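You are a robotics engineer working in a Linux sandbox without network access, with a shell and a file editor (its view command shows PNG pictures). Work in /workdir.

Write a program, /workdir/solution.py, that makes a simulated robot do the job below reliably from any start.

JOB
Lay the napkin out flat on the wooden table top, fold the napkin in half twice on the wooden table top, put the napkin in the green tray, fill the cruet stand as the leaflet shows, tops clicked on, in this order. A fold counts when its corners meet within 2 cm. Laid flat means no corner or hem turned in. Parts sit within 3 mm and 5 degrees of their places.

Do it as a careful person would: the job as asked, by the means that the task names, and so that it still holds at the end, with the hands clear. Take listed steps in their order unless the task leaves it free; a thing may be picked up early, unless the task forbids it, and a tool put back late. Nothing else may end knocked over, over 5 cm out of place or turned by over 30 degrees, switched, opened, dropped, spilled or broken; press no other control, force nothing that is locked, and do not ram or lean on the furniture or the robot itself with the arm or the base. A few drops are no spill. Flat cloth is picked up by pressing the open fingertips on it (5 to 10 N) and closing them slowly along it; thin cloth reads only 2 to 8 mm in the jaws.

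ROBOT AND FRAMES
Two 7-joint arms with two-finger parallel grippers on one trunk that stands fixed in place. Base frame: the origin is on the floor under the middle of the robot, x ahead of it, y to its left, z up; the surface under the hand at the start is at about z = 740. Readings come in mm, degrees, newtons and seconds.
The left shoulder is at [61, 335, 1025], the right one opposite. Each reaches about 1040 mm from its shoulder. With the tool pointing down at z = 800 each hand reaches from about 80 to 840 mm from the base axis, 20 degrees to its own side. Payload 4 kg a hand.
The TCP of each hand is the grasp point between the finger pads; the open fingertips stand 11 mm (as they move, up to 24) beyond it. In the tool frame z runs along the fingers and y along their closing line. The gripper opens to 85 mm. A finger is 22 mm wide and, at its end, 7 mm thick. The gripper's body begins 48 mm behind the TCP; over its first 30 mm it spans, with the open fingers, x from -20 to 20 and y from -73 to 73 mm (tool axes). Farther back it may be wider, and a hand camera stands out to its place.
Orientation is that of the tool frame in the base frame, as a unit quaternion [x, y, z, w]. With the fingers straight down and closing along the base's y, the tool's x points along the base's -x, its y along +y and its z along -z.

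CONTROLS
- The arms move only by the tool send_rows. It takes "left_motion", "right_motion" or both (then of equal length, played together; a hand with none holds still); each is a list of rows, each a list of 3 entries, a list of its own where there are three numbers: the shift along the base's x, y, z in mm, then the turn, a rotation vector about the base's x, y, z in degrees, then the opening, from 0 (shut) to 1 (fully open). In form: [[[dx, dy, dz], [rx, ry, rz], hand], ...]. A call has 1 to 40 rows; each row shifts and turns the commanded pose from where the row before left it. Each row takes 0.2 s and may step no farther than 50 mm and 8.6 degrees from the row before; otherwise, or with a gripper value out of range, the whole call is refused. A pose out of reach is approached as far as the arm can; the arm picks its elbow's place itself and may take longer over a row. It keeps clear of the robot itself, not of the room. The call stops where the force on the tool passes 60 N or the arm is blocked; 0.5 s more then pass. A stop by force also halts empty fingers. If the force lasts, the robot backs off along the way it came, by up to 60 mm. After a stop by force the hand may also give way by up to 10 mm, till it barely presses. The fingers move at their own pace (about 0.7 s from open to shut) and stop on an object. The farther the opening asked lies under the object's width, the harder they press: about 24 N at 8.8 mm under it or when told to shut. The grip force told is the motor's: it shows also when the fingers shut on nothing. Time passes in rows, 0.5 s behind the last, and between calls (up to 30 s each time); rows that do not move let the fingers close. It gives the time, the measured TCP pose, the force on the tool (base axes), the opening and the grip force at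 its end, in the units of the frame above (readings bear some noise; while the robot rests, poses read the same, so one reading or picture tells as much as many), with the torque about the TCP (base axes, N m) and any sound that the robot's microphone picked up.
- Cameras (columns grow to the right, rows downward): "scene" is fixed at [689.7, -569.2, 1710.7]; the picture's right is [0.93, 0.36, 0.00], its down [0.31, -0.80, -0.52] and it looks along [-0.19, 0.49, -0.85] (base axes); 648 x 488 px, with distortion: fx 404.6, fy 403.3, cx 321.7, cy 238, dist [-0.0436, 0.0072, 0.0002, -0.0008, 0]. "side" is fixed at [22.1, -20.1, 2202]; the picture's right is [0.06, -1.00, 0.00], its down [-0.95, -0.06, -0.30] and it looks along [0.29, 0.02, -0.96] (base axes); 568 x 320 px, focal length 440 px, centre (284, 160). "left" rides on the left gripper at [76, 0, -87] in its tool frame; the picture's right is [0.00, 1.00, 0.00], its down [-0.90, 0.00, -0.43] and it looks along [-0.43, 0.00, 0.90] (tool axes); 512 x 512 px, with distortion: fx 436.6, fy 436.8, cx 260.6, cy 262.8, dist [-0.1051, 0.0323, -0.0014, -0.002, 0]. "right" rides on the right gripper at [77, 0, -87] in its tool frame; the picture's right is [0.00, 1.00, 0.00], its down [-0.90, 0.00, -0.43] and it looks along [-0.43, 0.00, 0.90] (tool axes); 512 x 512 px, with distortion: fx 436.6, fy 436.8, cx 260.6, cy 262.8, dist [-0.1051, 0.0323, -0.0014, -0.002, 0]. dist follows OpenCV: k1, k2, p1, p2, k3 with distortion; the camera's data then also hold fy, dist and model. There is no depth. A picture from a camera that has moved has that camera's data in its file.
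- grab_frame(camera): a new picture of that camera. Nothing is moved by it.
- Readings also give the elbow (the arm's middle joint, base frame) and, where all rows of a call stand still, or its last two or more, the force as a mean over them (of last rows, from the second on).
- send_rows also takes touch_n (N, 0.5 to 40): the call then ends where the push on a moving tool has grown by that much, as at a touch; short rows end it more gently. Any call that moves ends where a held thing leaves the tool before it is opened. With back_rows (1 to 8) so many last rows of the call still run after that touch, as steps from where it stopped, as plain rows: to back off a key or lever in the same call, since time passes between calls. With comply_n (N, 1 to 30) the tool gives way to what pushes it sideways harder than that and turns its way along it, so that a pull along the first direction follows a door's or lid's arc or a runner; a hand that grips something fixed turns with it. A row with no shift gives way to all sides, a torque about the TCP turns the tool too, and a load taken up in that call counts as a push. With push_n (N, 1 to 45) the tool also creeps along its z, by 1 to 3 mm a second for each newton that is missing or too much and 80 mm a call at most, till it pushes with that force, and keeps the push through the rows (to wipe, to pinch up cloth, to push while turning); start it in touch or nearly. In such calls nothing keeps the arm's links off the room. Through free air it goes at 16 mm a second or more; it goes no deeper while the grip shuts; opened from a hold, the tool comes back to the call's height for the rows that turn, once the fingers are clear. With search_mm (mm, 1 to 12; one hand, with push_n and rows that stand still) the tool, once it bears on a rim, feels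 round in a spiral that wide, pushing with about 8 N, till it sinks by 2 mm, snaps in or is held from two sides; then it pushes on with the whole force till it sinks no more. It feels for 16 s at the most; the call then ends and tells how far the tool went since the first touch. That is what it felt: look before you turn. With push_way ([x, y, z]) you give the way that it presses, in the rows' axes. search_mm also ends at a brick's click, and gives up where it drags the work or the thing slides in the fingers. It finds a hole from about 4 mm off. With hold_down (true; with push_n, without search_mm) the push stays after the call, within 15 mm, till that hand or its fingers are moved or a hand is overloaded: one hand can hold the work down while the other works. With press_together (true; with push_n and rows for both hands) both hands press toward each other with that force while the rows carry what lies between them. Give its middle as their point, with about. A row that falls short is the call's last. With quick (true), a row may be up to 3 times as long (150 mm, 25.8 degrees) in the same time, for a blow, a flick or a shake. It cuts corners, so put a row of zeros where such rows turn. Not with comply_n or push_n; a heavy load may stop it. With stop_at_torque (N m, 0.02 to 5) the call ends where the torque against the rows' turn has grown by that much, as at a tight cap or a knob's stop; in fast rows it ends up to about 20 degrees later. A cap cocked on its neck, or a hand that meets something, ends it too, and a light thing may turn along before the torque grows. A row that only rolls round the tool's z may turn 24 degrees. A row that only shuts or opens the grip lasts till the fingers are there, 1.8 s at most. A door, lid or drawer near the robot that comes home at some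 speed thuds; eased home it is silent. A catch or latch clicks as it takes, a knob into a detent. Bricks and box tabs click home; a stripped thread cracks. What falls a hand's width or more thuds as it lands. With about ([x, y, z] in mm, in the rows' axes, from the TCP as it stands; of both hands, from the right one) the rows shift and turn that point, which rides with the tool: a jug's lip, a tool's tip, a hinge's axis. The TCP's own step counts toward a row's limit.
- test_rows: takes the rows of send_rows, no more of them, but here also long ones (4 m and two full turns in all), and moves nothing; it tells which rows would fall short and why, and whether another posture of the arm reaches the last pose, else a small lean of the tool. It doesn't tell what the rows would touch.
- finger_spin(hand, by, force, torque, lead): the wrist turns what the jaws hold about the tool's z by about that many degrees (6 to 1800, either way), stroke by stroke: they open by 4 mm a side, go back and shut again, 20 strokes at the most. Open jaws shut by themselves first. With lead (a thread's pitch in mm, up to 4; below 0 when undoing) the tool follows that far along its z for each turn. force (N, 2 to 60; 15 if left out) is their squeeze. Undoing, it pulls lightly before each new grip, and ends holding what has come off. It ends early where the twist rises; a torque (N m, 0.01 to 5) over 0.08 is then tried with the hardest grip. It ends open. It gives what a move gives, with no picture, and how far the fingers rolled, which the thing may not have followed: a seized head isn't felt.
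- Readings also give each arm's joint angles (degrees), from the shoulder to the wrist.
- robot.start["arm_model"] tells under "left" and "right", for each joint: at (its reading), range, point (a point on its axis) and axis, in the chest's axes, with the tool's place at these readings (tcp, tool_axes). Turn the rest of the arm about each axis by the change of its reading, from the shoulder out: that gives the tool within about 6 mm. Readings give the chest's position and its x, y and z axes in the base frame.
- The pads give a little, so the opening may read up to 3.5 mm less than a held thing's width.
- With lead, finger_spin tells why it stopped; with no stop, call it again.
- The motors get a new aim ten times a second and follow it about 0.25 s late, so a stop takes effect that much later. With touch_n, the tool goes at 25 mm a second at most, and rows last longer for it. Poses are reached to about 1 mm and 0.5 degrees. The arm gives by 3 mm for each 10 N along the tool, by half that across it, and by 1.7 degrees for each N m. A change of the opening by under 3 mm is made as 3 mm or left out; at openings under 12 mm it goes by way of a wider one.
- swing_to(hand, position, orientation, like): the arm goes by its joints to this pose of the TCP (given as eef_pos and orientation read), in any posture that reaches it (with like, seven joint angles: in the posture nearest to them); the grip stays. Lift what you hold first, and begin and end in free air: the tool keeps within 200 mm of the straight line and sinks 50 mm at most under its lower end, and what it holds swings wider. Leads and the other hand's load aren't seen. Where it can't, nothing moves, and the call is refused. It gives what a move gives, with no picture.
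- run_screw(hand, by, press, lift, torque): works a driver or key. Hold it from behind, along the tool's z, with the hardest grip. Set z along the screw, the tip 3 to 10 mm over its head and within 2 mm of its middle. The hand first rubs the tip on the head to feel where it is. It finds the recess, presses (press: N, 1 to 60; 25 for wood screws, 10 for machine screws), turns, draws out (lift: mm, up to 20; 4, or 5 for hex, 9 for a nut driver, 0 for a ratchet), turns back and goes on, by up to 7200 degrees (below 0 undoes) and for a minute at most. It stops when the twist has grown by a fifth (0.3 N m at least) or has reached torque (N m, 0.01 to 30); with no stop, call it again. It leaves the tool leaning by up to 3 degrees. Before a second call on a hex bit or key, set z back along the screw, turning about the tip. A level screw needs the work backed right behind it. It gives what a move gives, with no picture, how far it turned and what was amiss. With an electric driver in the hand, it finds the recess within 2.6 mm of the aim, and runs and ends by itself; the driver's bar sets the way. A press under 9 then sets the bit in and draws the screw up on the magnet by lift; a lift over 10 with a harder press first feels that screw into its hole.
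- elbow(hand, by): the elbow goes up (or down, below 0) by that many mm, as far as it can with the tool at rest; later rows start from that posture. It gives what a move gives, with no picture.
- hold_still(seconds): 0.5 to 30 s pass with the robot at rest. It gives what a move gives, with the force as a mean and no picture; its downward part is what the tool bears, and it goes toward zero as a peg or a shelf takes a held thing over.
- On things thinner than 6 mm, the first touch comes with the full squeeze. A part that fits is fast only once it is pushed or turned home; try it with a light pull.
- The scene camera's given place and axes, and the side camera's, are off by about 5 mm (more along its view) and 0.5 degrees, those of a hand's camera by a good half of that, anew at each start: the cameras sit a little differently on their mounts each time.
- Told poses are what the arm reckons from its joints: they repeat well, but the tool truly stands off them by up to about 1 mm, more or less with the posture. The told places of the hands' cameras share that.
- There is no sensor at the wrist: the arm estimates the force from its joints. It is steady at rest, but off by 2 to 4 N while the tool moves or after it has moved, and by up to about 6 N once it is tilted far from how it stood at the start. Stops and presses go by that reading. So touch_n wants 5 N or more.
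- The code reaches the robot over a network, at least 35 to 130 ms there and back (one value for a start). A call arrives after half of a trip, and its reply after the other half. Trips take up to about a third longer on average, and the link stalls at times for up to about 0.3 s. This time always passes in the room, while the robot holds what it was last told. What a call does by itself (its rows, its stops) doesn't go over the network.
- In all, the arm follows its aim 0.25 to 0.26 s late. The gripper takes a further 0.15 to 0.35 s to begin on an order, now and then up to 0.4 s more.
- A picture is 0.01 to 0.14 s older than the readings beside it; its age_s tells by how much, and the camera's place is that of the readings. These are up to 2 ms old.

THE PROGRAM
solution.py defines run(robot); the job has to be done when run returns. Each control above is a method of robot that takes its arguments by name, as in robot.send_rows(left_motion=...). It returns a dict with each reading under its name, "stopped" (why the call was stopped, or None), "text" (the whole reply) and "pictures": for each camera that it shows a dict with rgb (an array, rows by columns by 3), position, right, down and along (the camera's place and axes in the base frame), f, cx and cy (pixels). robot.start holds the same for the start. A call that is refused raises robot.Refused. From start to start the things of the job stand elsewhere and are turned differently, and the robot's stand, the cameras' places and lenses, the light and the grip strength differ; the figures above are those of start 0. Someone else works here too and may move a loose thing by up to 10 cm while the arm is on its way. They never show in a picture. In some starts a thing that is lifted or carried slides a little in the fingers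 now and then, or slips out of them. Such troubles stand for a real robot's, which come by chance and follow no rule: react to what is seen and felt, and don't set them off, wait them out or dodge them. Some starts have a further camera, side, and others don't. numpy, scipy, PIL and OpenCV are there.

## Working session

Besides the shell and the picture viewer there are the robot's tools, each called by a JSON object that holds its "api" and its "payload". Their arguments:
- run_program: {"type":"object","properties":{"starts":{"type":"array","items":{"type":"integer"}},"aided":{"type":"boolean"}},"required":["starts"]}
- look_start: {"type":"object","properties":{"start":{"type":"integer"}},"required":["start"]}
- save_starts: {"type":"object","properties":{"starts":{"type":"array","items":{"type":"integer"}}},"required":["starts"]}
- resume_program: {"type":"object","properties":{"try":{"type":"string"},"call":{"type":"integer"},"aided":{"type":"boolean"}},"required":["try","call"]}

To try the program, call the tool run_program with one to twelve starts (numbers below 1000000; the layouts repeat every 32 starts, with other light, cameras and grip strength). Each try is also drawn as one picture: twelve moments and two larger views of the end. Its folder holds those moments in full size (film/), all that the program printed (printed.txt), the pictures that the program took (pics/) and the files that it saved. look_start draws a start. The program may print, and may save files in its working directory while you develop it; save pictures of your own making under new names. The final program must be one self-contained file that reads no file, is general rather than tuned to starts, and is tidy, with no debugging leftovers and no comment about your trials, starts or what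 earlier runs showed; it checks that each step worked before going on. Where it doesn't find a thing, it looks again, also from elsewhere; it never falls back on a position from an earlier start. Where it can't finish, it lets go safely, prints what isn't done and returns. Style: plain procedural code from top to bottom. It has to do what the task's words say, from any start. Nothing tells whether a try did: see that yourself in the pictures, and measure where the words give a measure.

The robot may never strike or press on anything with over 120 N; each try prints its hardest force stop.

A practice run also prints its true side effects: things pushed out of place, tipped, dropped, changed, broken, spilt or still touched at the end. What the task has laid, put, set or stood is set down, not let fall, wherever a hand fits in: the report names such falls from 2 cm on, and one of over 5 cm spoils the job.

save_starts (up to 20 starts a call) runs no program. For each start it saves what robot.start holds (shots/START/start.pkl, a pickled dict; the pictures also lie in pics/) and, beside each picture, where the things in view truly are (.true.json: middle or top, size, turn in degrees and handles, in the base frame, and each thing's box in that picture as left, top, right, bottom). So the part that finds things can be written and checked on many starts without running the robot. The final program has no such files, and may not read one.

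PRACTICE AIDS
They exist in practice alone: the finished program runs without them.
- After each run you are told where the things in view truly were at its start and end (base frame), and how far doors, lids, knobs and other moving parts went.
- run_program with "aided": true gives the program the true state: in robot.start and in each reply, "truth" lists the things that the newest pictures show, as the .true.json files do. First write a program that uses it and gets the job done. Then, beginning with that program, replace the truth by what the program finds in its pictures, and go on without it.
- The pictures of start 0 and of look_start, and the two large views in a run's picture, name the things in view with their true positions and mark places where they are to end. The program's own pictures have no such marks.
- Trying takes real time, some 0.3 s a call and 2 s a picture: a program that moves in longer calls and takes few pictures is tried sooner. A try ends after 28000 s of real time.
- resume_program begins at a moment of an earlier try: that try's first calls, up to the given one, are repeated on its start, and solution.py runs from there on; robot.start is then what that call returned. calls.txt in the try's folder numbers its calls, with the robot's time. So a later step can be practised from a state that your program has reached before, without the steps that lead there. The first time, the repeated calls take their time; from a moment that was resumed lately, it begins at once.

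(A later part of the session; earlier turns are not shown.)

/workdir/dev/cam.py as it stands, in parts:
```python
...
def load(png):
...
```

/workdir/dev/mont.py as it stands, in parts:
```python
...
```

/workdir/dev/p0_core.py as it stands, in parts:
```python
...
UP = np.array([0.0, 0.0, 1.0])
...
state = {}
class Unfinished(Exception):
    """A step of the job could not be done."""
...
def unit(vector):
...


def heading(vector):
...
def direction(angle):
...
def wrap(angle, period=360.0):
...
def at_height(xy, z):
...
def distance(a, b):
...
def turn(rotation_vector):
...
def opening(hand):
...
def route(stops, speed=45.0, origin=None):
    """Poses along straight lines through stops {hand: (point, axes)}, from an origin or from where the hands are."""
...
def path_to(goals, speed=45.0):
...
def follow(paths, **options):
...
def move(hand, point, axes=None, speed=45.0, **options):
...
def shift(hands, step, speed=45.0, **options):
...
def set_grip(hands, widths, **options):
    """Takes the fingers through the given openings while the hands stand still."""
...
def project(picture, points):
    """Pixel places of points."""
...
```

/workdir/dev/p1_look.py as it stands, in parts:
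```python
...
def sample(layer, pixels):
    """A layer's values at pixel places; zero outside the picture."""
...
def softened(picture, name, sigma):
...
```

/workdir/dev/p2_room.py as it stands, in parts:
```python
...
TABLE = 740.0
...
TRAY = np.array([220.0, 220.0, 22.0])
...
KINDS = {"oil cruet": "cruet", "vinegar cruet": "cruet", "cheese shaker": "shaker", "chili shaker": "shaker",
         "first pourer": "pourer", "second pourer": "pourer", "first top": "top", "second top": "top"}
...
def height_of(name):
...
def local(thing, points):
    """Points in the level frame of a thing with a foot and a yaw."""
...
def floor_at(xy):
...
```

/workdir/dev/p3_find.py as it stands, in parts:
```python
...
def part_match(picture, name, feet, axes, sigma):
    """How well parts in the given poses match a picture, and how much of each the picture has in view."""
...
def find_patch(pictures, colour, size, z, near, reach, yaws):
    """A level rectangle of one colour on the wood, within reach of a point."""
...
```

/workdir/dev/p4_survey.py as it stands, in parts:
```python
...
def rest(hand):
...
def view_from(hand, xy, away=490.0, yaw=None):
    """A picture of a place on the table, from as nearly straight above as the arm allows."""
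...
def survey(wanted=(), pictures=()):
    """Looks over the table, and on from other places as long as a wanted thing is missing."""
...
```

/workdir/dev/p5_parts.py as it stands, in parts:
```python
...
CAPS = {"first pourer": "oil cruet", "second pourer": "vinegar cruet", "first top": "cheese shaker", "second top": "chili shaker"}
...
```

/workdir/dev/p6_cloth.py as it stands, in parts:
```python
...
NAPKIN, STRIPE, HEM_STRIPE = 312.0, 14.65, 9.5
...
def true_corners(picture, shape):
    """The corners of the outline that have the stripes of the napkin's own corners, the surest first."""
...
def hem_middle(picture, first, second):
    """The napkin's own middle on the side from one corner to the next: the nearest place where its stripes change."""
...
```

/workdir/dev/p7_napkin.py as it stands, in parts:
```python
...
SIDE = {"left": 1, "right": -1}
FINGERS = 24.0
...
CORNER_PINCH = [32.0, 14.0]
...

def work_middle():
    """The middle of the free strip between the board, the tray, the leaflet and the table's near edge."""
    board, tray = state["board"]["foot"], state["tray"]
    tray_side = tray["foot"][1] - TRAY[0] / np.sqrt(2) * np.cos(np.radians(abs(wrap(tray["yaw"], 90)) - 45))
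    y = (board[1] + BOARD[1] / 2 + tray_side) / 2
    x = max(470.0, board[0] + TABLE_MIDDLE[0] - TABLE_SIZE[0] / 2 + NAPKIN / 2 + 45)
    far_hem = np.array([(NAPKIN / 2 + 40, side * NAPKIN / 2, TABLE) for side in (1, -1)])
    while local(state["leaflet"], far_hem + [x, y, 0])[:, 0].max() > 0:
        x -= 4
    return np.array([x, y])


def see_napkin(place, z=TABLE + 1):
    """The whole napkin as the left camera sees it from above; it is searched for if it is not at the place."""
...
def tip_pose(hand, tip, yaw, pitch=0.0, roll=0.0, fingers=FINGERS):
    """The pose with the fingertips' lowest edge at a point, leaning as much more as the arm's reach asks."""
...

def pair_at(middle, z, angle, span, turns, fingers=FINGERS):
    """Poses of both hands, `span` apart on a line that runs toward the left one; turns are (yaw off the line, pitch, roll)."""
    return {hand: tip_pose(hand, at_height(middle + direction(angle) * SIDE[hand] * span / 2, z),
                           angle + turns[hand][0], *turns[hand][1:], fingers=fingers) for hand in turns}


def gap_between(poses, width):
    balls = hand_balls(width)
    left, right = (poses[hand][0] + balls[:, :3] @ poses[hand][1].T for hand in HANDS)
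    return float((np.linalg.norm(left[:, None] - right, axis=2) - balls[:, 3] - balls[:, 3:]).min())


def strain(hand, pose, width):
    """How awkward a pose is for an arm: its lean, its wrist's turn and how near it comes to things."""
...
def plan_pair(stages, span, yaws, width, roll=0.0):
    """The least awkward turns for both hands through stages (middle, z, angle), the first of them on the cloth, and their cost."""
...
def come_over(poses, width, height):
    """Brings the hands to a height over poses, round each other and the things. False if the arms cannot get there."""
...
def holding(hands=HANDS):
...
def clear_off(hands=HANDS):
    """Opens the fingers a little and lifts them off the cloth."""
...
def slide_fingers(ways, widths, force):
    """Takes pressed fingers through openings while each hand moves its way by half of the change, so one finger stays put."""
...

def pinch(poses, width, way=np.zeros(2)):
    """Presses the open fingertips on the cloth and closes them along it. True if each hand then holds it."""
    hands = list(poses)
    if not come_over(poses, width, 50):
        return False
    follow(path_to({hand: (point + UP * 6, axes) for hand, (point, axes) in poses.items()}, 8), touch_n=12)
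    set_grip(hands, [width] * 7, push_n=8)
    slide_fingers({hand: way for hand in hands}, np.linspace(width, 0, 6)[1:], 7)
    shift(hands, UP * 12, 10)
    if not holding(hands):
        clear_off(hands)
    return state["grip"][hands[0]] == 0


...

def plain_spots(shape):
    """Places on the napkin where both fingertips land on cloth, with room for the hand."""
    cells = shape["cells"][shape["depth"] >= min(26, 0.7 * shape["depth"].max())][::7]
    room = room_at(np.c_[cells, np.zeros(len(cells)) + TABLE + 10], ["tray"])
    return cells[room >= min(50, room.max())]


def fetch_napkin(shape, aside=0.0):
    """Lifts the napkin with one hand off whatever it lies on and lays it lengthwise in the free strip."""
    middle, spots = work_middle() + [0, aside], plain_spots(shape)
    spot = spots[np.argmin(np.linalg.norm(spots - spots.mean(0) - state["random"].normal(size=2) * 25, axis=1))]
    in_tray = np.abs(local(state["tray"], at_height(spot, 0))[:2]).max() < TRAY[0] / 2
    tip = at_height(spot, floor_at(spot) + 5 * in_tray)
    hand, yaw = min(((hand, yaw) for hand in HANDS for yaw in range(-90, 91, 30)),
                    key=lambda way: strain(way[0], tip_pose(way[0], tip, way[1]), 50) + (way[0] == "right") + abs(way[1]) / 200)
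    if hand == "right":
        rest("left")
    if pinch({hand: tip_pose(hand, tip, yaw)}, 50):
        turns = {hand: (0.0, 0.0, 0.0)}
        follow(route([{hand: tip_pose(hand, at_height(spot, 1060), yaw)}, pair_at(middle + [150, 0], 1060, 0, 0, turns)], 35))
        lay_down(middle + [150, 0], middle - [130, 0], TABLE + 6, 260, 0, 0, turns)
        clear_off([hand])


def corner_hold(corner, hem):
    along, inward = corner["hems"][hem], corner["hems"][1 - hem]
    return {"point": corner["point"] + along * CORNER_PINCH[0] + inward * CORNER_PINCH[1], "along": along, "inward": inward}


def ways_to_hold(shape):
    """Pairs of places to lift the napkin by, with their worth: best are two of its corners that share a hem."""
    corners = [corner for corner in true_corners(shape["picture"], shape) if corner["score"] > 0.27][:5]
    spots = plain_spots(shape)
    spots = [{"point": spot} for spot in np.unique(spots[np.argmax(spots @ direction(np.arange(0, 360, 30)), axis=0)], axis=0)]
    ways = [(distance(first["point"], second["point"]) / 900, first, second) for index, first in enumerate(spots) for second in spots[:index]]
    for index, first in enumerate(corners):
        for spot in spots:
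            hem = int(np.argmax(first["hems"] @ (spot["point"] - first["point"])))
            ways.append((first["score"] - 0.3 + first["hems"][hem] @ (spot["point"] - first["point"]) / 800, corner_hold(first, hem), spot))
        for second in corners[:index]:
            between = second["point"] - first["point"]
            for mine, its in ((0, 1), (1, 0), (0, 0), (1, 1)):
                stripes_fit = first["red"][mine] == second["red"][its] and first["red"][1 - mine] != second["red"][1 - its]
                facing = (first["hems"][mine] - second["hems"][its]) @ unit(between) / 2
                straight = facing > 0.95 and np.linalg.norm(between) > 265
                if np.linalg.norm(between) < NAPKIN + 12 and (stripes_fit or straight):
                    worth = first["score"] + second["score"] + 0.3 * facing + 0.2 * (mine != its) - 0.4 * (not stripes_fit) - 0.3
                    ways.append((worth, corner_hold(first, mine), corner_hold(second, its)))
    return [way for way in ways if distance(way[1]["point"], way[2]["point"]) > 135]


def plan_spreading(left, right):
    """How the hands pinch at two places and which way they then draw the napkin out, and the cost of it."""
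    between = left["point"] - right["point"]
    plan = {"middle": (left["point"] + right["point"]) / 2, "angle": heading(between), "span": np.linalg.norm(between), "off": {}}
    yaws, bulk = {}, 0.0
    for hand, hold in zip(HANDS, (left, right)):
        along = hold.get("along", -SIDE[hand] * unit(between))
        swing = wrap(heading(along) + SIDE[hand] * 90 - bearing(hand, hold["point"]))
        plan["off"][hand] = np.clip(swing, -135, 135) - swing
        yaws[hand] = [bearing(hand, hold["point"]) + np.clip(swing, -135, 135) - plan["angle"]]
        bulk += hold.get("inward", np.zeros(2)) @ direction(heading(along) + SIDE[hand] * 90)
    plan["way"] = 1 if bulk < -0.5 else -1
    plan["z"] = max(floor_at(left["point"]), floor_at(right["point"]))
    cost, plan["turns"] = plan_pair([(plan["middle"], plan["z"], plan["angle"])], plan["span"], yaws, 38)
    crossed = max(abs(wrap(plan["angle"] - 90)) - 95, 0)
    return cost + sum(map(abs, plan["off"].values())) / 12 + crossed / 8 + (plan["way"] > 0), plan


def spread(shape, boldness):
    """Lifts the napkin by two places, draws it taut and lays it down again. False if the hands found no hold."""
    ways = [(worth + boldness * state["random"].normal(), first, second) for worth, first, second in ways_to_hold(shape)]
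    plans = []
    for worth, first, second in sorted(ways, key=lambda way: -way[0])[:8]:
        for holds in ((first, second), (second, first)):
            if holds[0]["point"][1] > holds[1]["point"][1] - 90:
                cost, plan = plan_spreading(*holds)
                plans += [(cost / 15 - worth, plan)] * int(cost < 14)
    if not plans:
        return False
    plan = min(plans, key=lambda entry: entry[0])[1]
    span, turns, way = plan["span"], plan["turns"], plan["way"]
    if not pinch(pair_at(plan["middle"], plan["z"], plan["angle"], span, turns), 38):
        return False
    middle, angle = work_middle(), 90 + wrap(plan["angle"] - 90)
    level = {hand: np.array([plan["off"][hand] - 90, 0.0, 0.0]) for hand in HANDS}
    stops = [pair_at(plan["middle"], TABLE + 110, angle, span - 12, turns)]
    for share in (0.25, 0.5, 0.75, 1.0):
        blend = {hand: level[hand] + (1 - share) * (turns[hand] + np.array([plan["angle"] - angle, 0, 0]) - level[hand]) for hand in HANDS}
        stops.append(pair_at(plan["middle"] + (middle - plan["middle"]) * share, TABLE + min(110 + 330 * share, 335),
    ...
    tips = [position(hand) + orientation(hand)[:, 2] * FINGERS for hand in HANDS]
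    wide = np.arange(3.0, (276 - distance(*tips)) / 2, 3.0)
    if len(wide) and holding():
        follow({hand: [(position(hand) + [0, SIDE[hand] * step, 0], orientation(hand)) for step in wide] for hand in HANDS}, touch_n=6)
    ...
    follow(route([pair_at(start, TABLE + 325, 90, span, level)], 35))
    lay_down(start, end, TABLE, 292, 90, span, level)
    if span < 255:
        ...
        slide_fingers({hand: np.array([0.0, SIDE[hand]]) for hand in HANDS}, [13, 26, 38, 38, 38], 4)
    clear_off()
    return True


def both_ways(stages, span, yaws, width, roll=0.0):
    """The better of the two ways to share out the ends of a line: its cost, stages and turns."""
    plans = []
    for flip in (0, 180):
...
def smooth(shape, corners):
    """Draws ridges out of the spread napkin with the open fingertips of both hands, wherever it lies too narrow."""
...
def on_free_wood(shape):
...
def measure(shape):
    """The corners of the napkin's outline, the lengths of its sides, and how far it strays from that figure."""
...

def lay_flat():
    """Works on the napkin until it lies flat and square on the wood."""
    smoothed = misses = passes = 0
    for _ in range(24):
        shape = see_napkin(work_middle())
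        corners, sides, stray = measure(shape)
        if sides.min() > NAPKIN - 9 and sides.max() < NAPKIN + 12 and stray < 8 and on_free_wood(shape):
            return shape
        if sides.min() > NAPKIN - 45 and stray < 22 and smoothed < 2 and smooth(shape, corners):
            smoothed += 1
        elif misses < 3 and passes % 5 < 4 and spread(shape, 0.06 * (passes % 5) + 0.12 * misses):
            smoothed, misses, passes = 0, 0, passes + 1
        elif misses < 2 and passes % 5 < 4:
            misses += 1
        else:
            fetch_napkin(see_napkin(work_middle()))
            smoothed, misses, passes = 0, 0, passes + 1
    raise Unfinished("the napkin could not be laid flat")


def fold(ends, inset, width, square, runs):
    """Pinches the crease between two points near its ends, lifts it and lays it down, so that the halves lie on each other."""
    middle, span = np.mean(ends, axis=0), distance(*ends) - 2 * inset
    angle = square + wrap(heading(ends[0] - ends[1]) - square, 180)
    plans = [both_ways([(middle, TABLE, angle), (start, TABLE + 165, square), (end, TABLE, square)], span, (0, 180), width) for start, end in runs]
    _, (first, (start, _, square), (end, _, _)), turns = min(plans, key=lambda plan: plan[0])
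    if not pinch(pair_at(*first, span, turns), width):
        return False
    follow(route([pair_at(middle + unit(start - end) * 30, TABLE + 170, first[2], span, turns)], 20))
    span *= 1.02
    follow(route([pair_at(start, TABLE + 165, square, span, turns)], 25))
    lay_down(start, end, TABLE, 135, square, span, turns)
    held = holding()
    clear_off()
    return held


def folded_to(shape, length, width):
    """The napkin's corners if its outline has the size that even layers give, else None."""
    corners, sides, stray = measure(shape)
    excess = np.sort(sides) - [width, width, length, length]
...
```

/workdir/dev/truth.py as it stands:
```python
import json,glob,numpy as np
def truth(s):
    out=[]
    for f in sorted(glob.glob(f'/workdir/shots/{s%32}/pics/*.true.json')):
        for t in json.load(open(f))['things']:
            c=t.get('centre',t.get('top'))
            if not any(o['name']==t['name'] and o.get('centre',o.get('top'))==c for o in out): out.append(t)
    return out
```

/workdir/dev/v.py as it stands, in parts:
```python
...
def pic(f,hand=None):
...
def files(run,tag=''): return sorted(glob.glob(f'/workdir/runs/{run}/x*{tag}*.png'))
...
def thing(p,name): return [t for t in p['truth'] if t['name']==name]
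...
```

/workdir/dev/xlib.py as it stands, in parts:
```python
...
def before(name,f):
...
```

View /workdir/view/a.png

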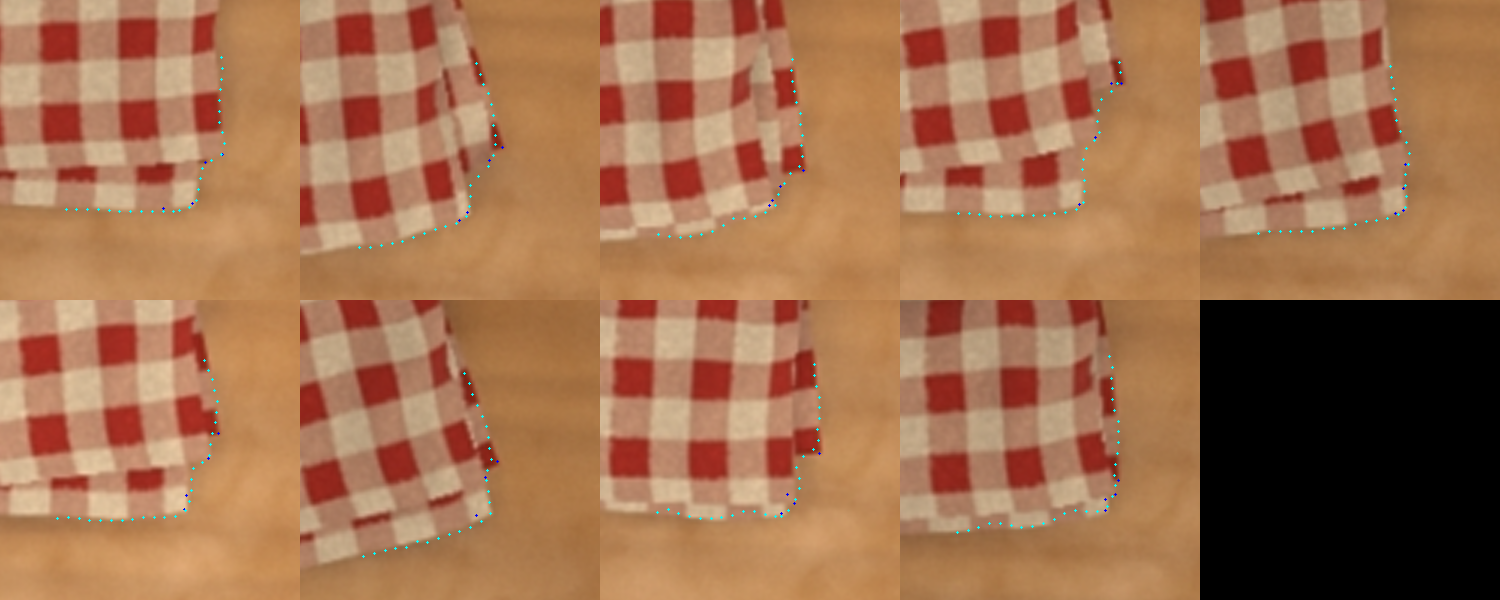

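```bash
cd /workdir && cp dev/p7_napkin.py dev/old_p7.txt && python3 - <<'E'
import re
s=open('dev/p7_napkin.py').read()
def rep(a,b,cnt=1):
    global s
    assert s.count(a)>=1,a
    s=s.replace(a,b) if cnt==0 else s.replace(a,b,cnt)
def block(start,end,new):
    global s
    i=s.index(start); j=s.index(end,i) if end else len(s)
    s=s[:i]+new+s[j:]
block('V = {','\n\ndef work_middle','''# The corners of a fold have to lie closer together than this, as the outline shows them.
CORNERS_MEET = 18.0
''')
block('def pair_at(','def gap_between','''def pair_at(middle, z, angle, span, turns, fingers=FINGERS, lag=0.0):
    """Poses of both hands, `span` apart on a line that runs toward the left one; turns are (yaw off the line, pitch, roll).

    The right hand keeps `lag` nearer to the cloth's free end: lower while it hangs, behind once it lies.
    """
    lower = np.clip(z - TABLE - 6, 0, lag)
    offsets = {"left": np.zeros(3), "right": -at_height(direction(angle - 90) * (lag - lower), lower)}
    return {hand: tip_pose(hand, at_height(middle + direction(angle) * SIDE[hand] * span / 2, z) + offsets[hand],
                           angle + turns[hand][0], *turns[hand][1:], fingers=fingers) for hand in turns}


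''')
block('def pinch(','def plain_spots','''def pinch_up(poses, width, way=np.zeros(2), force=8):
    """Presses the open fingertips on the cloth under them and closes them along it."""
    hands = list(poses)
    follow(path_to({hand: (point + UP * 6, axes) for hand, (point, axes) in poses.items()}, 8), touch_n=12)
    set_grip(hands, [width] * (force - 1), push_n=force)
    slide_fingers({hand: way for hand in hands}, np.linspace(width, 0, 6)[1:], force - 1)
    shift(hands, UP * 12, 10)


def pinch(poses, width, way=np.zeros(2)):
    """Pinches the cloth at the poses. True if each hand then holds it; if not, all have let go."""
    if not come_over(poses, width, 50):
        return False
    pinch_up(poses, width, way)
    held = holding(poses)
    if not held:
        clear_off(list(poses))
    return held


def lay_down(start, end, floor, hang, angle, span, turns, lag=0.0):
    """Lowers hanging cloth along a curve that keeps it drawn out behind the hands."""
    shares = np.linspace(0, 1, int(distance(start, end) / 13))
    follow(route([pair_at(start + (end - start) * share, floor + 6 + hang * (1 - share ** 1.6), angle, span, turns, lag=lag)
                  for share in shares]))


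''')
block('def fetch_napkin','def corner_hold','''def outermost_spots(shape):
    spots = plain_spots(shape)
    return np.unique(spots[np.argmax(spots @ direction(np.arange(0, 360, 30)), axis=0)], axis=0)


def fetch_napkin(shape, aside=0.0):
    """Lifts the napkin by one end off whatever it lies on and lays it lengthwise in the free strip."""
    middle, ways = work_middle() + [0, aside], []
    for spot in outermost_spots(shape):
        in_tray = np.abs(local(state["tray"], at_height(spot, 0))[:2]).max() < TRAY[0] / 2
        tip = at_height(spot, floor_at(spot) + 5 * in_tray)
        outward = distance(spot, shape["cells"].mean(0)) / 20 + state["random"].normal()
        ways += [(strain(hand, tip_pose(hand, tip, yaw), 44) + (hand == "right") + abs(yaw) / 200 - outward, hand, tip, yaw)
                 for hand in HANDS for yaw in range(-90, 91, 30)]
    _, hand, tip, yaw = min(ways, key=lambda way: way[0])
    state["dropped"] = []
    if hand == "right":
        rest("left")
    if pinch({hand: tip_pose(hand, tip, yaw)}, 44):
        turns, start, end = {hand: (0.0, 0.0, 0.0)}, middle + [165, 0], np.array([max(middle[0] - 180, 290), middle[1]])
        lifted = tip[:2] + (shape["cells"].mean(0) - tip[:2]) * 0.6
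        follow(route([{hand: tip_pose(hand, at_height(lifted, TABLE + 370), yaw)}, pair_at(start, TABLE + 370, 0, 0, turns)], 35))
        lay_down(start, end, TABLE + 6, 345, 0, 0, turns)
        clear_off([hand])


''')
rep('''    return {"point": corner["point"] + along * CORNER_PINCH[0] + inward * CORNER_PINCH[1], "along": along, "inward": inward}
''','''    return {"point": corner["point"] + along * CORNER_PINCH[0] + inward * CORNER_PINCH[1], "along": along, "inward": inward,
            "corner": corner}


def known_corners(shape):
    """The napkin's own corners in view. One that a hand has just set down is crumpled, but known from before."""
    corners = true_corners(shape["picture"], shape)
    for place, earlier in state["dropped"]:
        corner = min(corners, key=lambda corner: distance(corner["point"], place), default=None)
        if corner and distance(corner["point"], place) < 32 and earlier["score"] > corner["score"]:
            corner.update(red=earlier["red"], score=max(corner["score"], earlier["score"] - 0.08))
    return sorted((corner for corner in corners if corner["score"] > 0.27), key=lambda corner: -corner["score"])[:5]
''')
rep('''    corners = [corner for corner in true_corners(shape["picture"], shape) if corner["score"] > 0.27][:5]
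    spots = plain_spots(shape)
    spots = [{"point": spot} for spot in np.unique(spots[np.argmax(spots @ direction(np.arange(0, 360, 30)), axis=0)], axis=0)]
''','''    corners, spots = known_corners(shape), [{"point": spot} for spot in outermost_spots(shape)]
''')
rep('''"span": np.linalg.norm(between), "off": {}}''','''"span": np.linalg.norm(between), "off": {},
            "holds": {"left": left, "right": right}}''')
block('''    plans = []
    for worth, first, second in sorted(ways''','''    if not plans:''','''    plans = []
    for worth, first, second in sorted(ways, key=lambda way: -way[0])[:24]:
        for holds in ((first, second), (second, first)):
            if holds[0]["point"][1] > holds[1]["point"][1] - 90 and all(cost > -worth for cost, _ in plans):
                cost, plan = plan_spreading(*holds)
                plans += [(cost / 15 - worth, plan)] * int(cost < 14)
''')
rep("lay_down(start, end, TABLE, 292, 90, span, level)","lay_down(start, end, TABLE, 304, 90, span, level)")
rep('''    clear_off()
    return True


def both_ways''','''    clear_off()
    state["dropped"] = [(end + [way * CORNER_PINCH[1], SIDE[hand] * (span / 2 + 20)], hold["corner"])
                        for hand, hold in plan["holds"].items() if "corner" in hold]
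    return True


def both_ways''')
block('def lay_flat',None,'''def lay_flat():
    """Works on the napkin until it lies flat and square on the wood."""
    state["dropped"] = []
    smoothed = misses = passes = 0
    while passes < MOST_PASSES:
        shape = see_napkin(work_middle())
        corners, sides, stray = measure(shape)
        if sides.min() > NAPKIN - 9 and sides.max() < NAPKIN + 12 and stray < 8 and on_free_wood(shape):
            return shape
        if sides.min() > NAPKIN - 45 and stray < 22 and smoothed < 2 and smooth(shape, corners):
            smoothed += 1
            continue
        smoothed, passes = 0, passes + 1
        plan = misses < 2 and choose_holds(shape, 0.04 * min(passes - 1, 4) + 0.12 * misses)
        if plan:
            misses = 0 if spread(plan) else misses + 1
        else:
            fetch_napkin(shape)
            misses = 0
    raise Unfinished("the napkin could not be laid flat")


def folded_to(shape, length, width):
    """Whether the napkin's outline has the size that even layers give."""
    _, sides, stray = measure(shape)
    excess = np.sort(sides) - [width, width, length, length]
    return stray < 15 and excess.min() > -16 and excess.max() < 14


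def corners_meet(shape):
    """Whether the twice folded napkin has its corners together. Those that lie apart jut from the outline as steps."""
    corners = measure(shape)[0]
    line = shape["outline"][np.linalg.norm(shape["outline"] - corners[0], axis=1) < 60]
    steps = line[np.argmax(line @ direction(heading(corners[0] - corners[2]) + np.array([-31, 31])), axis=0)] if len(line) else corners[:2]
    return folded_to(shape, NAPKIN / 2, NAPKIN / 2) and distance(*steps) < CORNERS_MEET


def fold_first(shape):
    """Lifts the flat napkin by its midline and lays it down toward the left, so that the halves lie on each other."""
    middle, corners = work_middle(), measure(shape)[0]
    far, near = (hem_middle(shape["picture"], *corners[pair]) for pair in ([1, 2], [3, 0]))
    centre, span, start, end = (far + near) / 2, distance(far, near) - 32, middle - [0, 140], middle + [0, 125]
    stages = [(centre, TABLE, heading(far - near)), (start, TABLE + 165, 0), (end, TABLE, 0)]
    _, ((_, _, angle), (_, _, square), _), turns = both_ways(stages, span, (0, 180), 38)
    if pinch(pair_at(centre, TABLE, angle, span, turns), 38):
        follow(route([pair_at(centre - [0, 30], TABLE + 170, angle, span, turns)], 20))
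        follow(route([pair_at(start, TABLE + 165, square, span * 1.02, turns)], 25))
        lay_down(start, end, TABLE, 135, square, span * 1.02, turns)
        clear_off()
    return see_napkin(middle)


def fold_second(shape):
    """Folds the strip across. The left hand lifts its closed side first, which raises a ridge in both layers for the right hand."""
    corners = measure(shape)[0]
    middle = np.array([work_middle()[0], corners.mean(0)[1]])
    closed, loose = (hem_middle(shape["picture"], *corners[pair]) for pair in ([2, 3], [0, 1]))
    across, angle = unit(closed - loose), heading(closed - loose)
    left, right = closed - across * 13, loose + across * 18 - [3, 0]
    centre, span, start, end = (left + right) / 2, distance(left, right), middle - [145, 0], middle + [85, 0]
    turns = {"left": (0, -8, 0), "right": (180, -8, 0)}
    if pinch({"left": tip_pose("left", at_height(left, TABLE), angle, -8)}, 38):
        raised = loose + across * np.sqrt(distance(left, loose) ** 2 - 92 ** 2)
        move("left", *tip_pose("left", at_height(raised, TABLE + 82), angle, -8), speed=15)
        point, axes = tip_pose("right", at_height(right, TABLE), angle + 180, -14)
        if come_over({"right": (point - at_height(across * 40, 0), axes)}, 36, 50):
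            for width in (36, 46, 56):
                state["grip"]["right"] = width
                move("right", point + UP * 25, axes, speed=12)
                pinch_up({"right": (point, axes)}, width, force=6)
                if opening("right") > 2.4:
                    break
            follow(route([pair_at(centre - across * 10, TABLE + 92, angle, span - 3, turns, lag=18),
                          pair_at(centre - [30, 0], TABLE + 170, angle, span, turns, lag=18)], 20))
            follow(route([pair_at(start, TABLE + 165, 90, span * 1.015, turns, lag=18)], 25))
            lay_down(start, end, TABLE, 135, 90, span * 1.015, turns, lag=18)
            set_grip(HANDS, [0] * 4, push_n=4)
            shift(HANDS, np.array([45.0, 0.0, 0.0]), 6, push_n=4)
        clear_off()
    return see_napkin(middle + [45, 0])


def locate_tray():
    """Fixes the tray's place from above; it is looked for from farther off if it is not where it was."""
    for away, reach in ((490, 30), (600, 150), (660, 150)):
        near = state["tray"]["foot"][:2]
        tray = find_patch([view_from("left", near, away, 0.0)], "tray", TRAY, TABLE + TRAY[2] - 2, near, reach, range(-45, 45, 5))
        if tray["score"] > 0.6:
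            state["tray"] = tray
            return
    raise Unfinished("the tray was not found")


def put_in_tray(shape):
    """Takes the folded napkin by its far crease, one finger of each hand on it and one beyond, and lays it in the tray."""
    tray, corners, width = state["tray"], measure(shape)[0], 58
    angle, square = heading(corners[2] - corners[1]), 90 + wrap(tray["yaw"], 90)
    ahead, span = direction(angle - 90), distance(corners[1], corners[2]) - 44
    middle = corners[1:3].mean(0) - ahead * 15
    start, end = (tray["foot"][:2] + direction(square - 90) * along for along in (-135, 54))
    stages = [(middle, TABLE + 3, angle), (start, TABLE + 165, square), (end, TABLE + 5, square)]
    _, turns = plan_pair(stages, span, dict.fromkeys(HANDS, (0, 180)), width, 8)
    if not pinch(pair_at(*stages[0], span, turns), width, -ahead):
        return see_napkin(corners.mean(0))
    turns = {hand: (*turns[hand][:2], 0.0) for hand in HANDS}
    lifted = middle - ahead * 60
    follow(route([pair_at(lifted + (start - lifted) * share, TABLE + 215, angle + (square - angle) * share, span, turns)
                  for share in (0.0, 0.33, 0.67, 1.0)], 22))
    lay_down(start, end, TABLE + 9, 150, square, span, turns)
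    clear_off()
    return see_napkin(tray["foot"][:2], TABLE + 9)


def in_tray(shape):
    line = np.c_[shape["outline"], np.zeros(len(shape["outline"]))]
    return np.abs(local(state["tray"], line)[:, :2]).max() < TRAY[0] / 2 - 6


def uncover_stand():
    """Takes the napkin off the stand, if it lies on it."""
    for _ in range(3):
        shape = see_napkin(work_middle() - [0, 60])
        if "stand" in state:
            top = state["stand"]["foot"] + np.mgrid[-55:56:5, -55:56:5, 26:27].reshape(3, -1).T @ turn([0, 0, -state["stand"]["yaw"]])
            if sample(softened(shape["picture"], "red", 1.0), project(shape["picture"], top)).mean() < 0.04:
                return
        fetch_napkin(shape, 70)
        rest("left")
        survey(["stand"])


def do_napkin():
    """A fold whose corners do not meet is shaken out and made anew."""
    for _ in range(MOST_FOLDS):
        shape = fold_first(lay_flat())
        if not folded_to(shape, NAPKIN, NAPKIN / 2):
            continue
        shape = fold_second(shape)
        for _ in range(3):
            if corners_meet(shape):
                locate_tray()
                shape = put_in_tray(see_napkin(shape["cells"].mean(0)))
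                if in_tray(shape) and corners_meet(shape):
                    return
    raise Unfinished("the napkin could not be folded neatly and put in the tray")
''')
rep('''def spread(shape, boldness):
    """Lifts the napkin by two places, draws it taut and lays it down again. False if the hands found no hold."""
''','''def choose_holds(shape, boldness):
    """The best plan to spread the napkin, or None; the bolder, the more of a chance the lesser ones get."""
''')
rep('''    if not plans:
        return False
    plan = min(plans, key=lambda entry: entry[0])[1]
''','''    return min(plans, key=lambda entry: entry[0])[1] if plans else None


def spread(plan):
    """Lifts the napkin by two places, draws it taut and lays it down again. False if the hands found no hold."""
''')
rep('CORNERS_MEET = 18.0\n','CORNERS_MEET = 18.0\nMOST_PASSES, MOST_FOLDS = 20, 8\n')
open('dev/p7_napkin.py','w').write(s)
E
sed -n 1,71p dev/mock.py | cut -c1-260
```

```text
import v,sys,traceback,pickle
from v import *
G=v.__dict__
class Robot:
    class Refused(Exception): pass
    def __init__(s,n):
        s.start=pickle.load(open(f'/workdir/shots/{n}/start.pkl','rb')); s.t=0; s.bad=[]
        s.P={h:np.array(s.start[h+'_eef_pos']) for h in HANDS}; s.A={h:Rotation.from_quat(s.start[h+'_orientation']).as_matrix() for h in HANDS}; s.o={h:85. for h in HANDS}; s.held=None
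        rng=np.random.default_rng(n); s.T={}; cnt={}
        for t in truth(n):
            if 'centre' not in t: continue
            c=np.array(t['centre']); nm=t['name']
            if nm=='cruet leaflet': y=t['yaw']+90; s.T['leaflet']={'foot':at_height(c[:2]-direction(y)*96,740),'yaw':y,'score':1}
            elif nm in('cruet stand','white serving board','green tray'): s.T[nm.split()[-1]]={'foot':c-UP*t['size'][2]/2,'yaw':t['yaw']+90,'score':1}
            elif nm in KINDS or nm in('pourer','shaker top'):
                if nm not in KINDS: k=nm.split()[-1]; cnt[k]=cnt.get(k,0)+1; nm=('first ' if cnt[k]==1 else 'second ')+k
                h=rng.uniform(0,360); tl=np.radians(t['tilt']); ax=np.r_[direction(h)*np.sin(tl),np.cos(tl)]
                s.T[nm]={'foot':c-ax*height_of(nm)/2,'axis':ax,'score':1}
        s.T.setdefault('leaflet',{'foot':at_height(s.T['board']['foot'][:2]+[205,190],740),'yaw':-4,'score':1})
    def reply(s,stop=None):
        r={'stopped':stop,'text':'heard: snap','clock':s.t}
        for h in HANDS:
            r.update({h+'_eef_pos':s.P[h].copy(),h+'_orientation':Rotation.from_matrix(s.A[h]).as_quat(),h+'_opening':s.o[h],h+'_elbow':[0,0,2000]})
            m=s.start['arm_model'][h]; sense=-np.sign(np.dot(m['axis'][6],m['tool_axes'][2]))
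            r[h+'_joint angles']=[0]*6+[sense*wrap(yaw_and_lean(s.A[h])[0]-bearing(h,s.P[h]))]
        return r
    def test_rows(s,**k): return {'text':'ok'}
    def elbow(s,**k): return s.reply()
    def hold_still(s,seconds): return s.reply()
    def send_rows(s,**k):
        for h in HANDS:
            rows=k.get(h+'_motion') or []
            if k.get('touch_n') and rows:
                tot=np.sum([r[0] for r in rows],0); back=5 if (s.held or s.o[h]==14) else 0; rows=[[np.array(r[0])*(1-back/max(np.linalg.norm(tot),back)),r[1],r[2]] for r in rows]
            for d,r,o in rows:
                assert np.linalg.norm(d)<=50.01 and np.linalg.norm(r)<=8.6,(d,r)
                s.P[h]=s.P[h]+d; s.A[h]=turn(r)@s.A[h]; s.t+=0.2
                w=np.linalg.norm(s.P[h]-310*s.A[h][:,2]-SHOULDER[h])
                if not 243<w<735: s.bad.append((h[0],int(w)))
                q=arm_shape(h,s.P[h],s.A[h])[1]
                if q<3: s.bad.append((h[0]+'q2',int(q),s.P[h].round().tolist()))
                if h=='right':
                    if o==0 and not s.held:
                        tip=s.P[h]+s.A[h][:,2]*14
                        n=min([n for n in s.T if n in KINDS or n=='stand'],key=lambda n:np.linalg.norm(s.T[n]['foot']+(s.T[n]['axis']*GRIP[KINDS[n]][0] if n!='stand' else UP*15)-tip))
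                        s.held=(n,(s.T[n]['foot']-s.P[h])@s.A[h],s.T[n].get('axis',UP)@s.A[h]); s.o[h]=50.5 if n=='stand' else 2*radius_of(n)-.5
                    elif o>0 and abs(o*85-21.5)>0.1: s.held=None; s.o[h]=o*85
                    if s.held:
                        n,f,a=s.held; s.T[n]=dict(s.T[n],foot=s.P[h]+s.A[h]@f,axis=s.A[h]@a)
                    if 'leaflet' in state:
                        keep=dict(state); state.update(s.T); rm=hand_room([(s.P[h],s.A[h])],s.o[h],list(KINDS)+['stand','tray']); state.clear(); state.update(keep)
                        if rm<3: s.bad.append(('leaflet',int(rm)))
        s.t+=0.6; return s.reply()
def cp(t): return {k:(x.copy() if hasattr(x,'copy') else x) for k,x in t.items()}
def one(n):
    R=Robot(n); state.clear(); state.update(robot=R,reply=R.start,grip={h:85. for h in HANDS},cameras={},placed=[],clicks=0); ev=[]
    G['look']=lambda h:None
    G['find_patch']=lambda p,c,*a:cp(R.T['board' if c=='grey' else 'tray']); G['find_leaflet']=lambda p:cp(R.T['leaflet'])
    G['search_stand']=G['find_stand']=lambda *a:cp(R.T['stand'])
    def sight(p,name):
        out=[dict(cp(R.T[k]),middle=R.T[k]['foot']+R.T[k]['axis']*MIDDLE[KINDS[k]]) for k in (name,twin_of(name)) if k in R.T and distance(R.T[k]['foot'],R.T['stand']['foot'])>66]; return out
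    G['sightings']=sight
    for fn in('set_aside','lay_ready','recover'):
        G[fn]=(lambda f,fn:lambda *a:(ev.append(fn[:3]+':'+(a[0]['name'].split()[0][:3] if a else '')),f(*a))[1])(ORIG[fn],fn)
    t0=time.time()
    try: G['first_look'](); G['clear_work_area'](); G['fill_stand'](); res='ok'
    except Unfinished as e: res=f'UNFINISHED {e}'
    except Exception: res=traceback.format_exc()[-200:].replace('\n',' ')
    print(n,res,int(R.t),f'{time.time()-t0:.0f}s',' '.join(ev),(R.T['stand']['foot']-R.T['board']['foot']).round()[:2],R.bad[:1],min([b[1] for b in R.bad]+[99]),len(R.bad),[k for k in KINDS if k not in R.T],flush=True)
ORIG={k:G[k] for k in('set_aside','lay_ready','recover')}
for n in (map(int,sys.argv[1:]) if len(sys.argv)>1 else range(32)): one(n)
```

```bash
cd /workdir && for r in 023_start36 023_start58; do echo == $r; grep -E -A7 '^press_home' runs/$r/log.txt | grep -E 'press_home|push_n|PLACED|snap' | cut -c1-200; done; grep -B12 -A6 'press_home second pourer' runs/023_start36/log.txt | cut -c1-180 | head -30
```

```text
== 023_start36
press_home first pourer c174 t227
    c180 t233 r[ 361.1 -212.8  870.2] F[ 1.  3. -1.] o13.7 {'push_n': 25}   
  PLACED first pourer true-seat [-0.  -1.6 -1. ] tilt 0
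press_home first top c279 t353
    c284 t360 r[ 317.5 -198.1  853.9] F[-2. -0. 25.] o13.7 {'push_n': 25}  ['heard: snap'] 
  PLACED first top true-seat [-0.6  0.5 -1. ] tilt 0
press_home second top c309 t385
    c314 t392 r[ 313.9 -265.1  854.1] F[-2.  1. 25.] o14.1 {'push_n': 25}  ['heard: snap'] 
  PLACED second top true-seat [ 1.  -0.3 -1. ] tilt 0
== 023_start58
press_home first pourer c268 t341
    c273 t350 r[ 405.8 -627.3  882.3] F[-1.  2. 25.] o14.3 {'push_n': 25}  ['heard: snap'] 
  PLACED first pourer true-seat [-1.1 -0.5 -2. ] tilt 0
press_home second pourer c299 t391
    c304 t400 r[ 470.3 -653.9  882.3] F[-3.  3. 24.] o13.9 {'push_n': 25}  ['heard: snap'] 
  PLACED second pourer true-seat [ 0.2  0.6 -2. ] tilt 0
press_home first top c328 t422
    c332 t426 r[ 378.8 -690.3  847.6] F[ 1. -0.  2.] o13.9 {'touch_n': 6}  the force on the tool changed by as much as w ['heard: snap'] 
  PLACED first top true-seat [ 1.7 -2.7  0. ] tilt 0
press_home second top c356 t448
    c361 t455 r[ 445.6 -717.6  831.5] F[ 1.  3. 22.] o12.9 {'push_n': 25}   
    c362 t457 r[ 446.8 -717.8  831.1] F[-2.  6. 36.] o13.3 {'push_n': 35}   
  PLACED second top true-seat [-24.2  38.3 -27. ] tilt 118
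```

```bash
cd /workdir && grep -B7 -A10 'press_home first pourer' runs/023_start36/log.txt | cut -c1-180; echo; grep -B16 -A12 'press_home second top' runs/023_start58/log.txt | cut -c1-180; grep -E 'PLACED' runs/023_start58/log.txt
```

```text
    c162 t194 r[ 406.8 -405.1  768. ] F[1. 3. 0.] o22.8    
  took first pourer foot [ 7.8  0.  21.7] pitch -60 gf 3.2
fit_in first pourer c163 t196
  stand x024 [ 350. -233.  748.] s0.33 err [0.2 1.5 0. ] -0.1
    c171 t206 r[ 397.2 -191.1  875.7] F[1. 2. 1.] o25.5 {'touch_n': 7}  the force on the tool changed by as much as w  
    c172 t224 r[ 392.7 -189.3  867.3] F[2. 1. 6.] o25.5 {'push_n': 10, 'search_mm': 5, 'push_way': [0, 0, -1]}  ['the right tool went since the first touch: [-4.7, 2.1, 0.9]'] 
    c173 t226 r[ 392.8 -189.5  867.6] F[-0.  2. -2.] o37.6    
press_home first pourer c174 t227
    test: right hand would fall short: row 1 (row 1: joint 3, 6 at its end ; short by 14.0 mm and 0.0 degrees; another posture of the arm reaches the last pos [-154.  -59. -176.   
    elbow [-154.  -59. -176.   63.    4.  117.    8.] -> [-154.  -59. -176.   63.    4.  117.    8.]
    test: right hand would fall short: row 1 (row 1: joint 3, 6 at its end ; short by 14.0 mm and 0.0 degrees; another posture of the arm reaches the last pos [-154.  -59. -176.   
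    c179 t231 r[ 385.2 -198.7  886.3] F[1. 2. 0.] o13.7 {'touch_n': 6}   
    c180 t233 r[ 361.1 -212.8  870.2] F[ 1.  3. -1.] o13.7 {'push_n': 25}   
  stand x025 [ 350. -233.  748.] s0.30 err [0.2 1.4 0. ] 0.3
  PLACED first pourer true-seat [-0.  -1.6 -1. ] tilt 0
DONE persist t236 real 490
mount second pourer c184 t236
  locate second pourer x026 [ 324. -416.  753.] tilt 90 to 16 s0.84 err [-0.1  0.9  0. ] tilt 90

    c326 t419 r[ 379.8 -690.7  831.8] F[ 0. -0.  3.] o44.5 {'touch_n': 7}  the force on the tool changed by as much as w  
    c327 t420 r[ 379.9 -690.7  831.7] F[0. 0. 2.] o57.1    
press_home first top c328 t422
    c332 t426 r[ 378.8 -690.3  847.6] F[ 1. -0.  2.] o13.9 {'touch_n': 6}  the force on the tool changed by as much as w ['heard: snap'] 
  stand x049 [ 423. -671.  740.] s0.26 err [-1.1  1.7  0. ] 0.0
  PLACED first top true-seat [ 1.7 -2.7  0. ] tilt 0
DONE persist t429 real 829
mount second top c336 t429
  locate second top x050 [ 448. -501.  753.] tilt 13 to -88 s0.90 err [-1.1  0.9 -0.2] tilt 14
    c344 t435 r[ 447.9 -504.9  769.6] F[1. 0. 2.] o66.6 {'touch_n': 9}   
    c345 t437 r[ 447.8 -504.9  769.8] F[ 1. -0.  1.] o44.5    
  took second top foot [ 0.  -0.  25.5] pitch 0 gf 36.2
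fit_in second top c346 t438
  stand x051 [ 423. -671.  740.] s0.26 err [-1.1  1.7  0. ] 0.0
    c354 t445 r[ 441.4 -716.5  834.8] F[ 0. -0.  1.] o44.5 {'touch_n': 7}  the force on the tool changed by as much as w  
    c355 t446 r[ 441.4 -716.5  834.7] F[ 0. -0.  1.] o57.5    
press_home second top c356 t448
    c360 t453 r[ 440.1 -715.2  841.2] F[2. 0. 1.] o14.3 {'touch_n': 6}   
    c361 t455 r[ 445.6 -717.6  831.5] F[ 1.  3. 22.] o12.9 {'push_n': 25}   
    c362 t457 r[ 446.8 -717.8  831.1] F[-2.  6. 36.] o13.3 {'push_n': 35}   
    c363 t458 r[ 440.2 -715.2  848.1] F[ 1.  1. -1.] o12.2   the held thing left the tool; the commanded p  
  stand x052 [ 429. -656.  740.] s0.19 err [ 5.3 17.3  0. ] -0.1
  PLACED second top true-seat [-24.2  38.3 -27. ] tilt 118
DONE persist t460 real 879
DONE parts t460 real 879
DONE rest t464 real 883
  PLACED oil cruet true-seat [-1.1 -0.5  0. ] tilt 0
  PLACED vinegar cruet true-seat [2.9 0.2 0. ] tilt 0
  PLACED cheese shaker true-seat [ 0.6 -1.8  0. ] tilt 0
  PLACED first pourer true-seat [-1.1 -0.5 -2. ] tilt 0
  PLACED second pourer true-seat [ 0.2  0.6 -2. ] tilt 0
  PLACED first top true-seat [ 1.7 -2.7  0. ] tilt 0
  PLACED second top true-seat [-24.2  38.3 -27. ] tilt 118
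```

```bash
cd /workdir && cat > dev/t10.py <<'E'
exec(open('/workdir/dev/v.py').read())
res={}
for run in sorted(p.split('/')[-1] for p in glob.glob('/workdir/runs/02[23]_*')):
    state.clear(); state['cameras']={}
    F=files(run); pic(F[0]); pic(F[1])
    for f in files(run,'locate_stand'):
        c=json.load(open(f[:-4]+'.json'))
        if c['opening']<48 and c['opening']>20 and abs(c['opening']-37.6)>1.5: continue
        p=pic(f); S=thing(p,'cruet stand')
        if not S: continue
        for cap,b in CAPS.items():
            B=thing(p,b)
            if not B or distance(B[0]['centre'],S[0]['centre'])>55 or B[0]['tilt']>8: continue
            foot=np.array(B[0]['centre'])-UP*height_of(b)/2; seat=foot+UP*(height_of(b)-10)
            on=any(distance(t['centre'],seat)<5 and t['centre'][2]>seat[2] for t in thing(p,'pourer' if 'pourer' in cap else 'shaker top'))
            off=np.mgrid[-4:5:1.,-4:5:1.,0:1].reshape(3,-1).T
            for n,s0,k in ((cap,seat,(KINDS[cap],on)),(b,foot,(KINDS[b],True)),(b,foot+[68,0,0],(KINDS[b],False))):
                m,w=part_match(p,n,s0+off,np.tile(UP,(len(off),1)),1.0); res.setdefault(k,[]).append((m.max(),w[m.argmax()],f[-38:]))
for k,v in sorted(res.items()):
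    a=np.array([x[0] for x in v if x[1]>0.5]); print(k,len(v),len(a),np.percentile(a,[0,5,25,50,75,95,100]).round(2).tolist())
E
cd dev && python3 t10.py
```

```text
('cruet', False) 94 87 [-0.06, -0.03, 0.02, 0.04, 0.07, 0.14, 0.34]
('cruet', True) 94 81 [0.55, 0.59, 0.71, 0.77, 0.82, 0.86, 0.93]
('pourer', False) 65 47 [0.0, 0.05, 0.08, 0.13, 0.17, 0.22, 0.24]
('pourer', True) 29 18 [0.41, 0.42, 0.49, 0.59, 0.65, 0.69, 0.7]
('shaker', False) 58 55 [-0.13, -0.09, 0.03, 0.31, 0.42, 0.51, 0.54]
('shaker', True) 58 34 [0.47, 0.54, 0.68, 0.74, 0.82, 0.93, 0.95]
('top', False) 44 26 [0.26, 0.27, 0.29, 0.33, 0.38, 0.49, 0.53]
('top', True) 14 6 [0.93, 0.94, 0.98, 1.03, 1.06, 1.08, 1.08]
```

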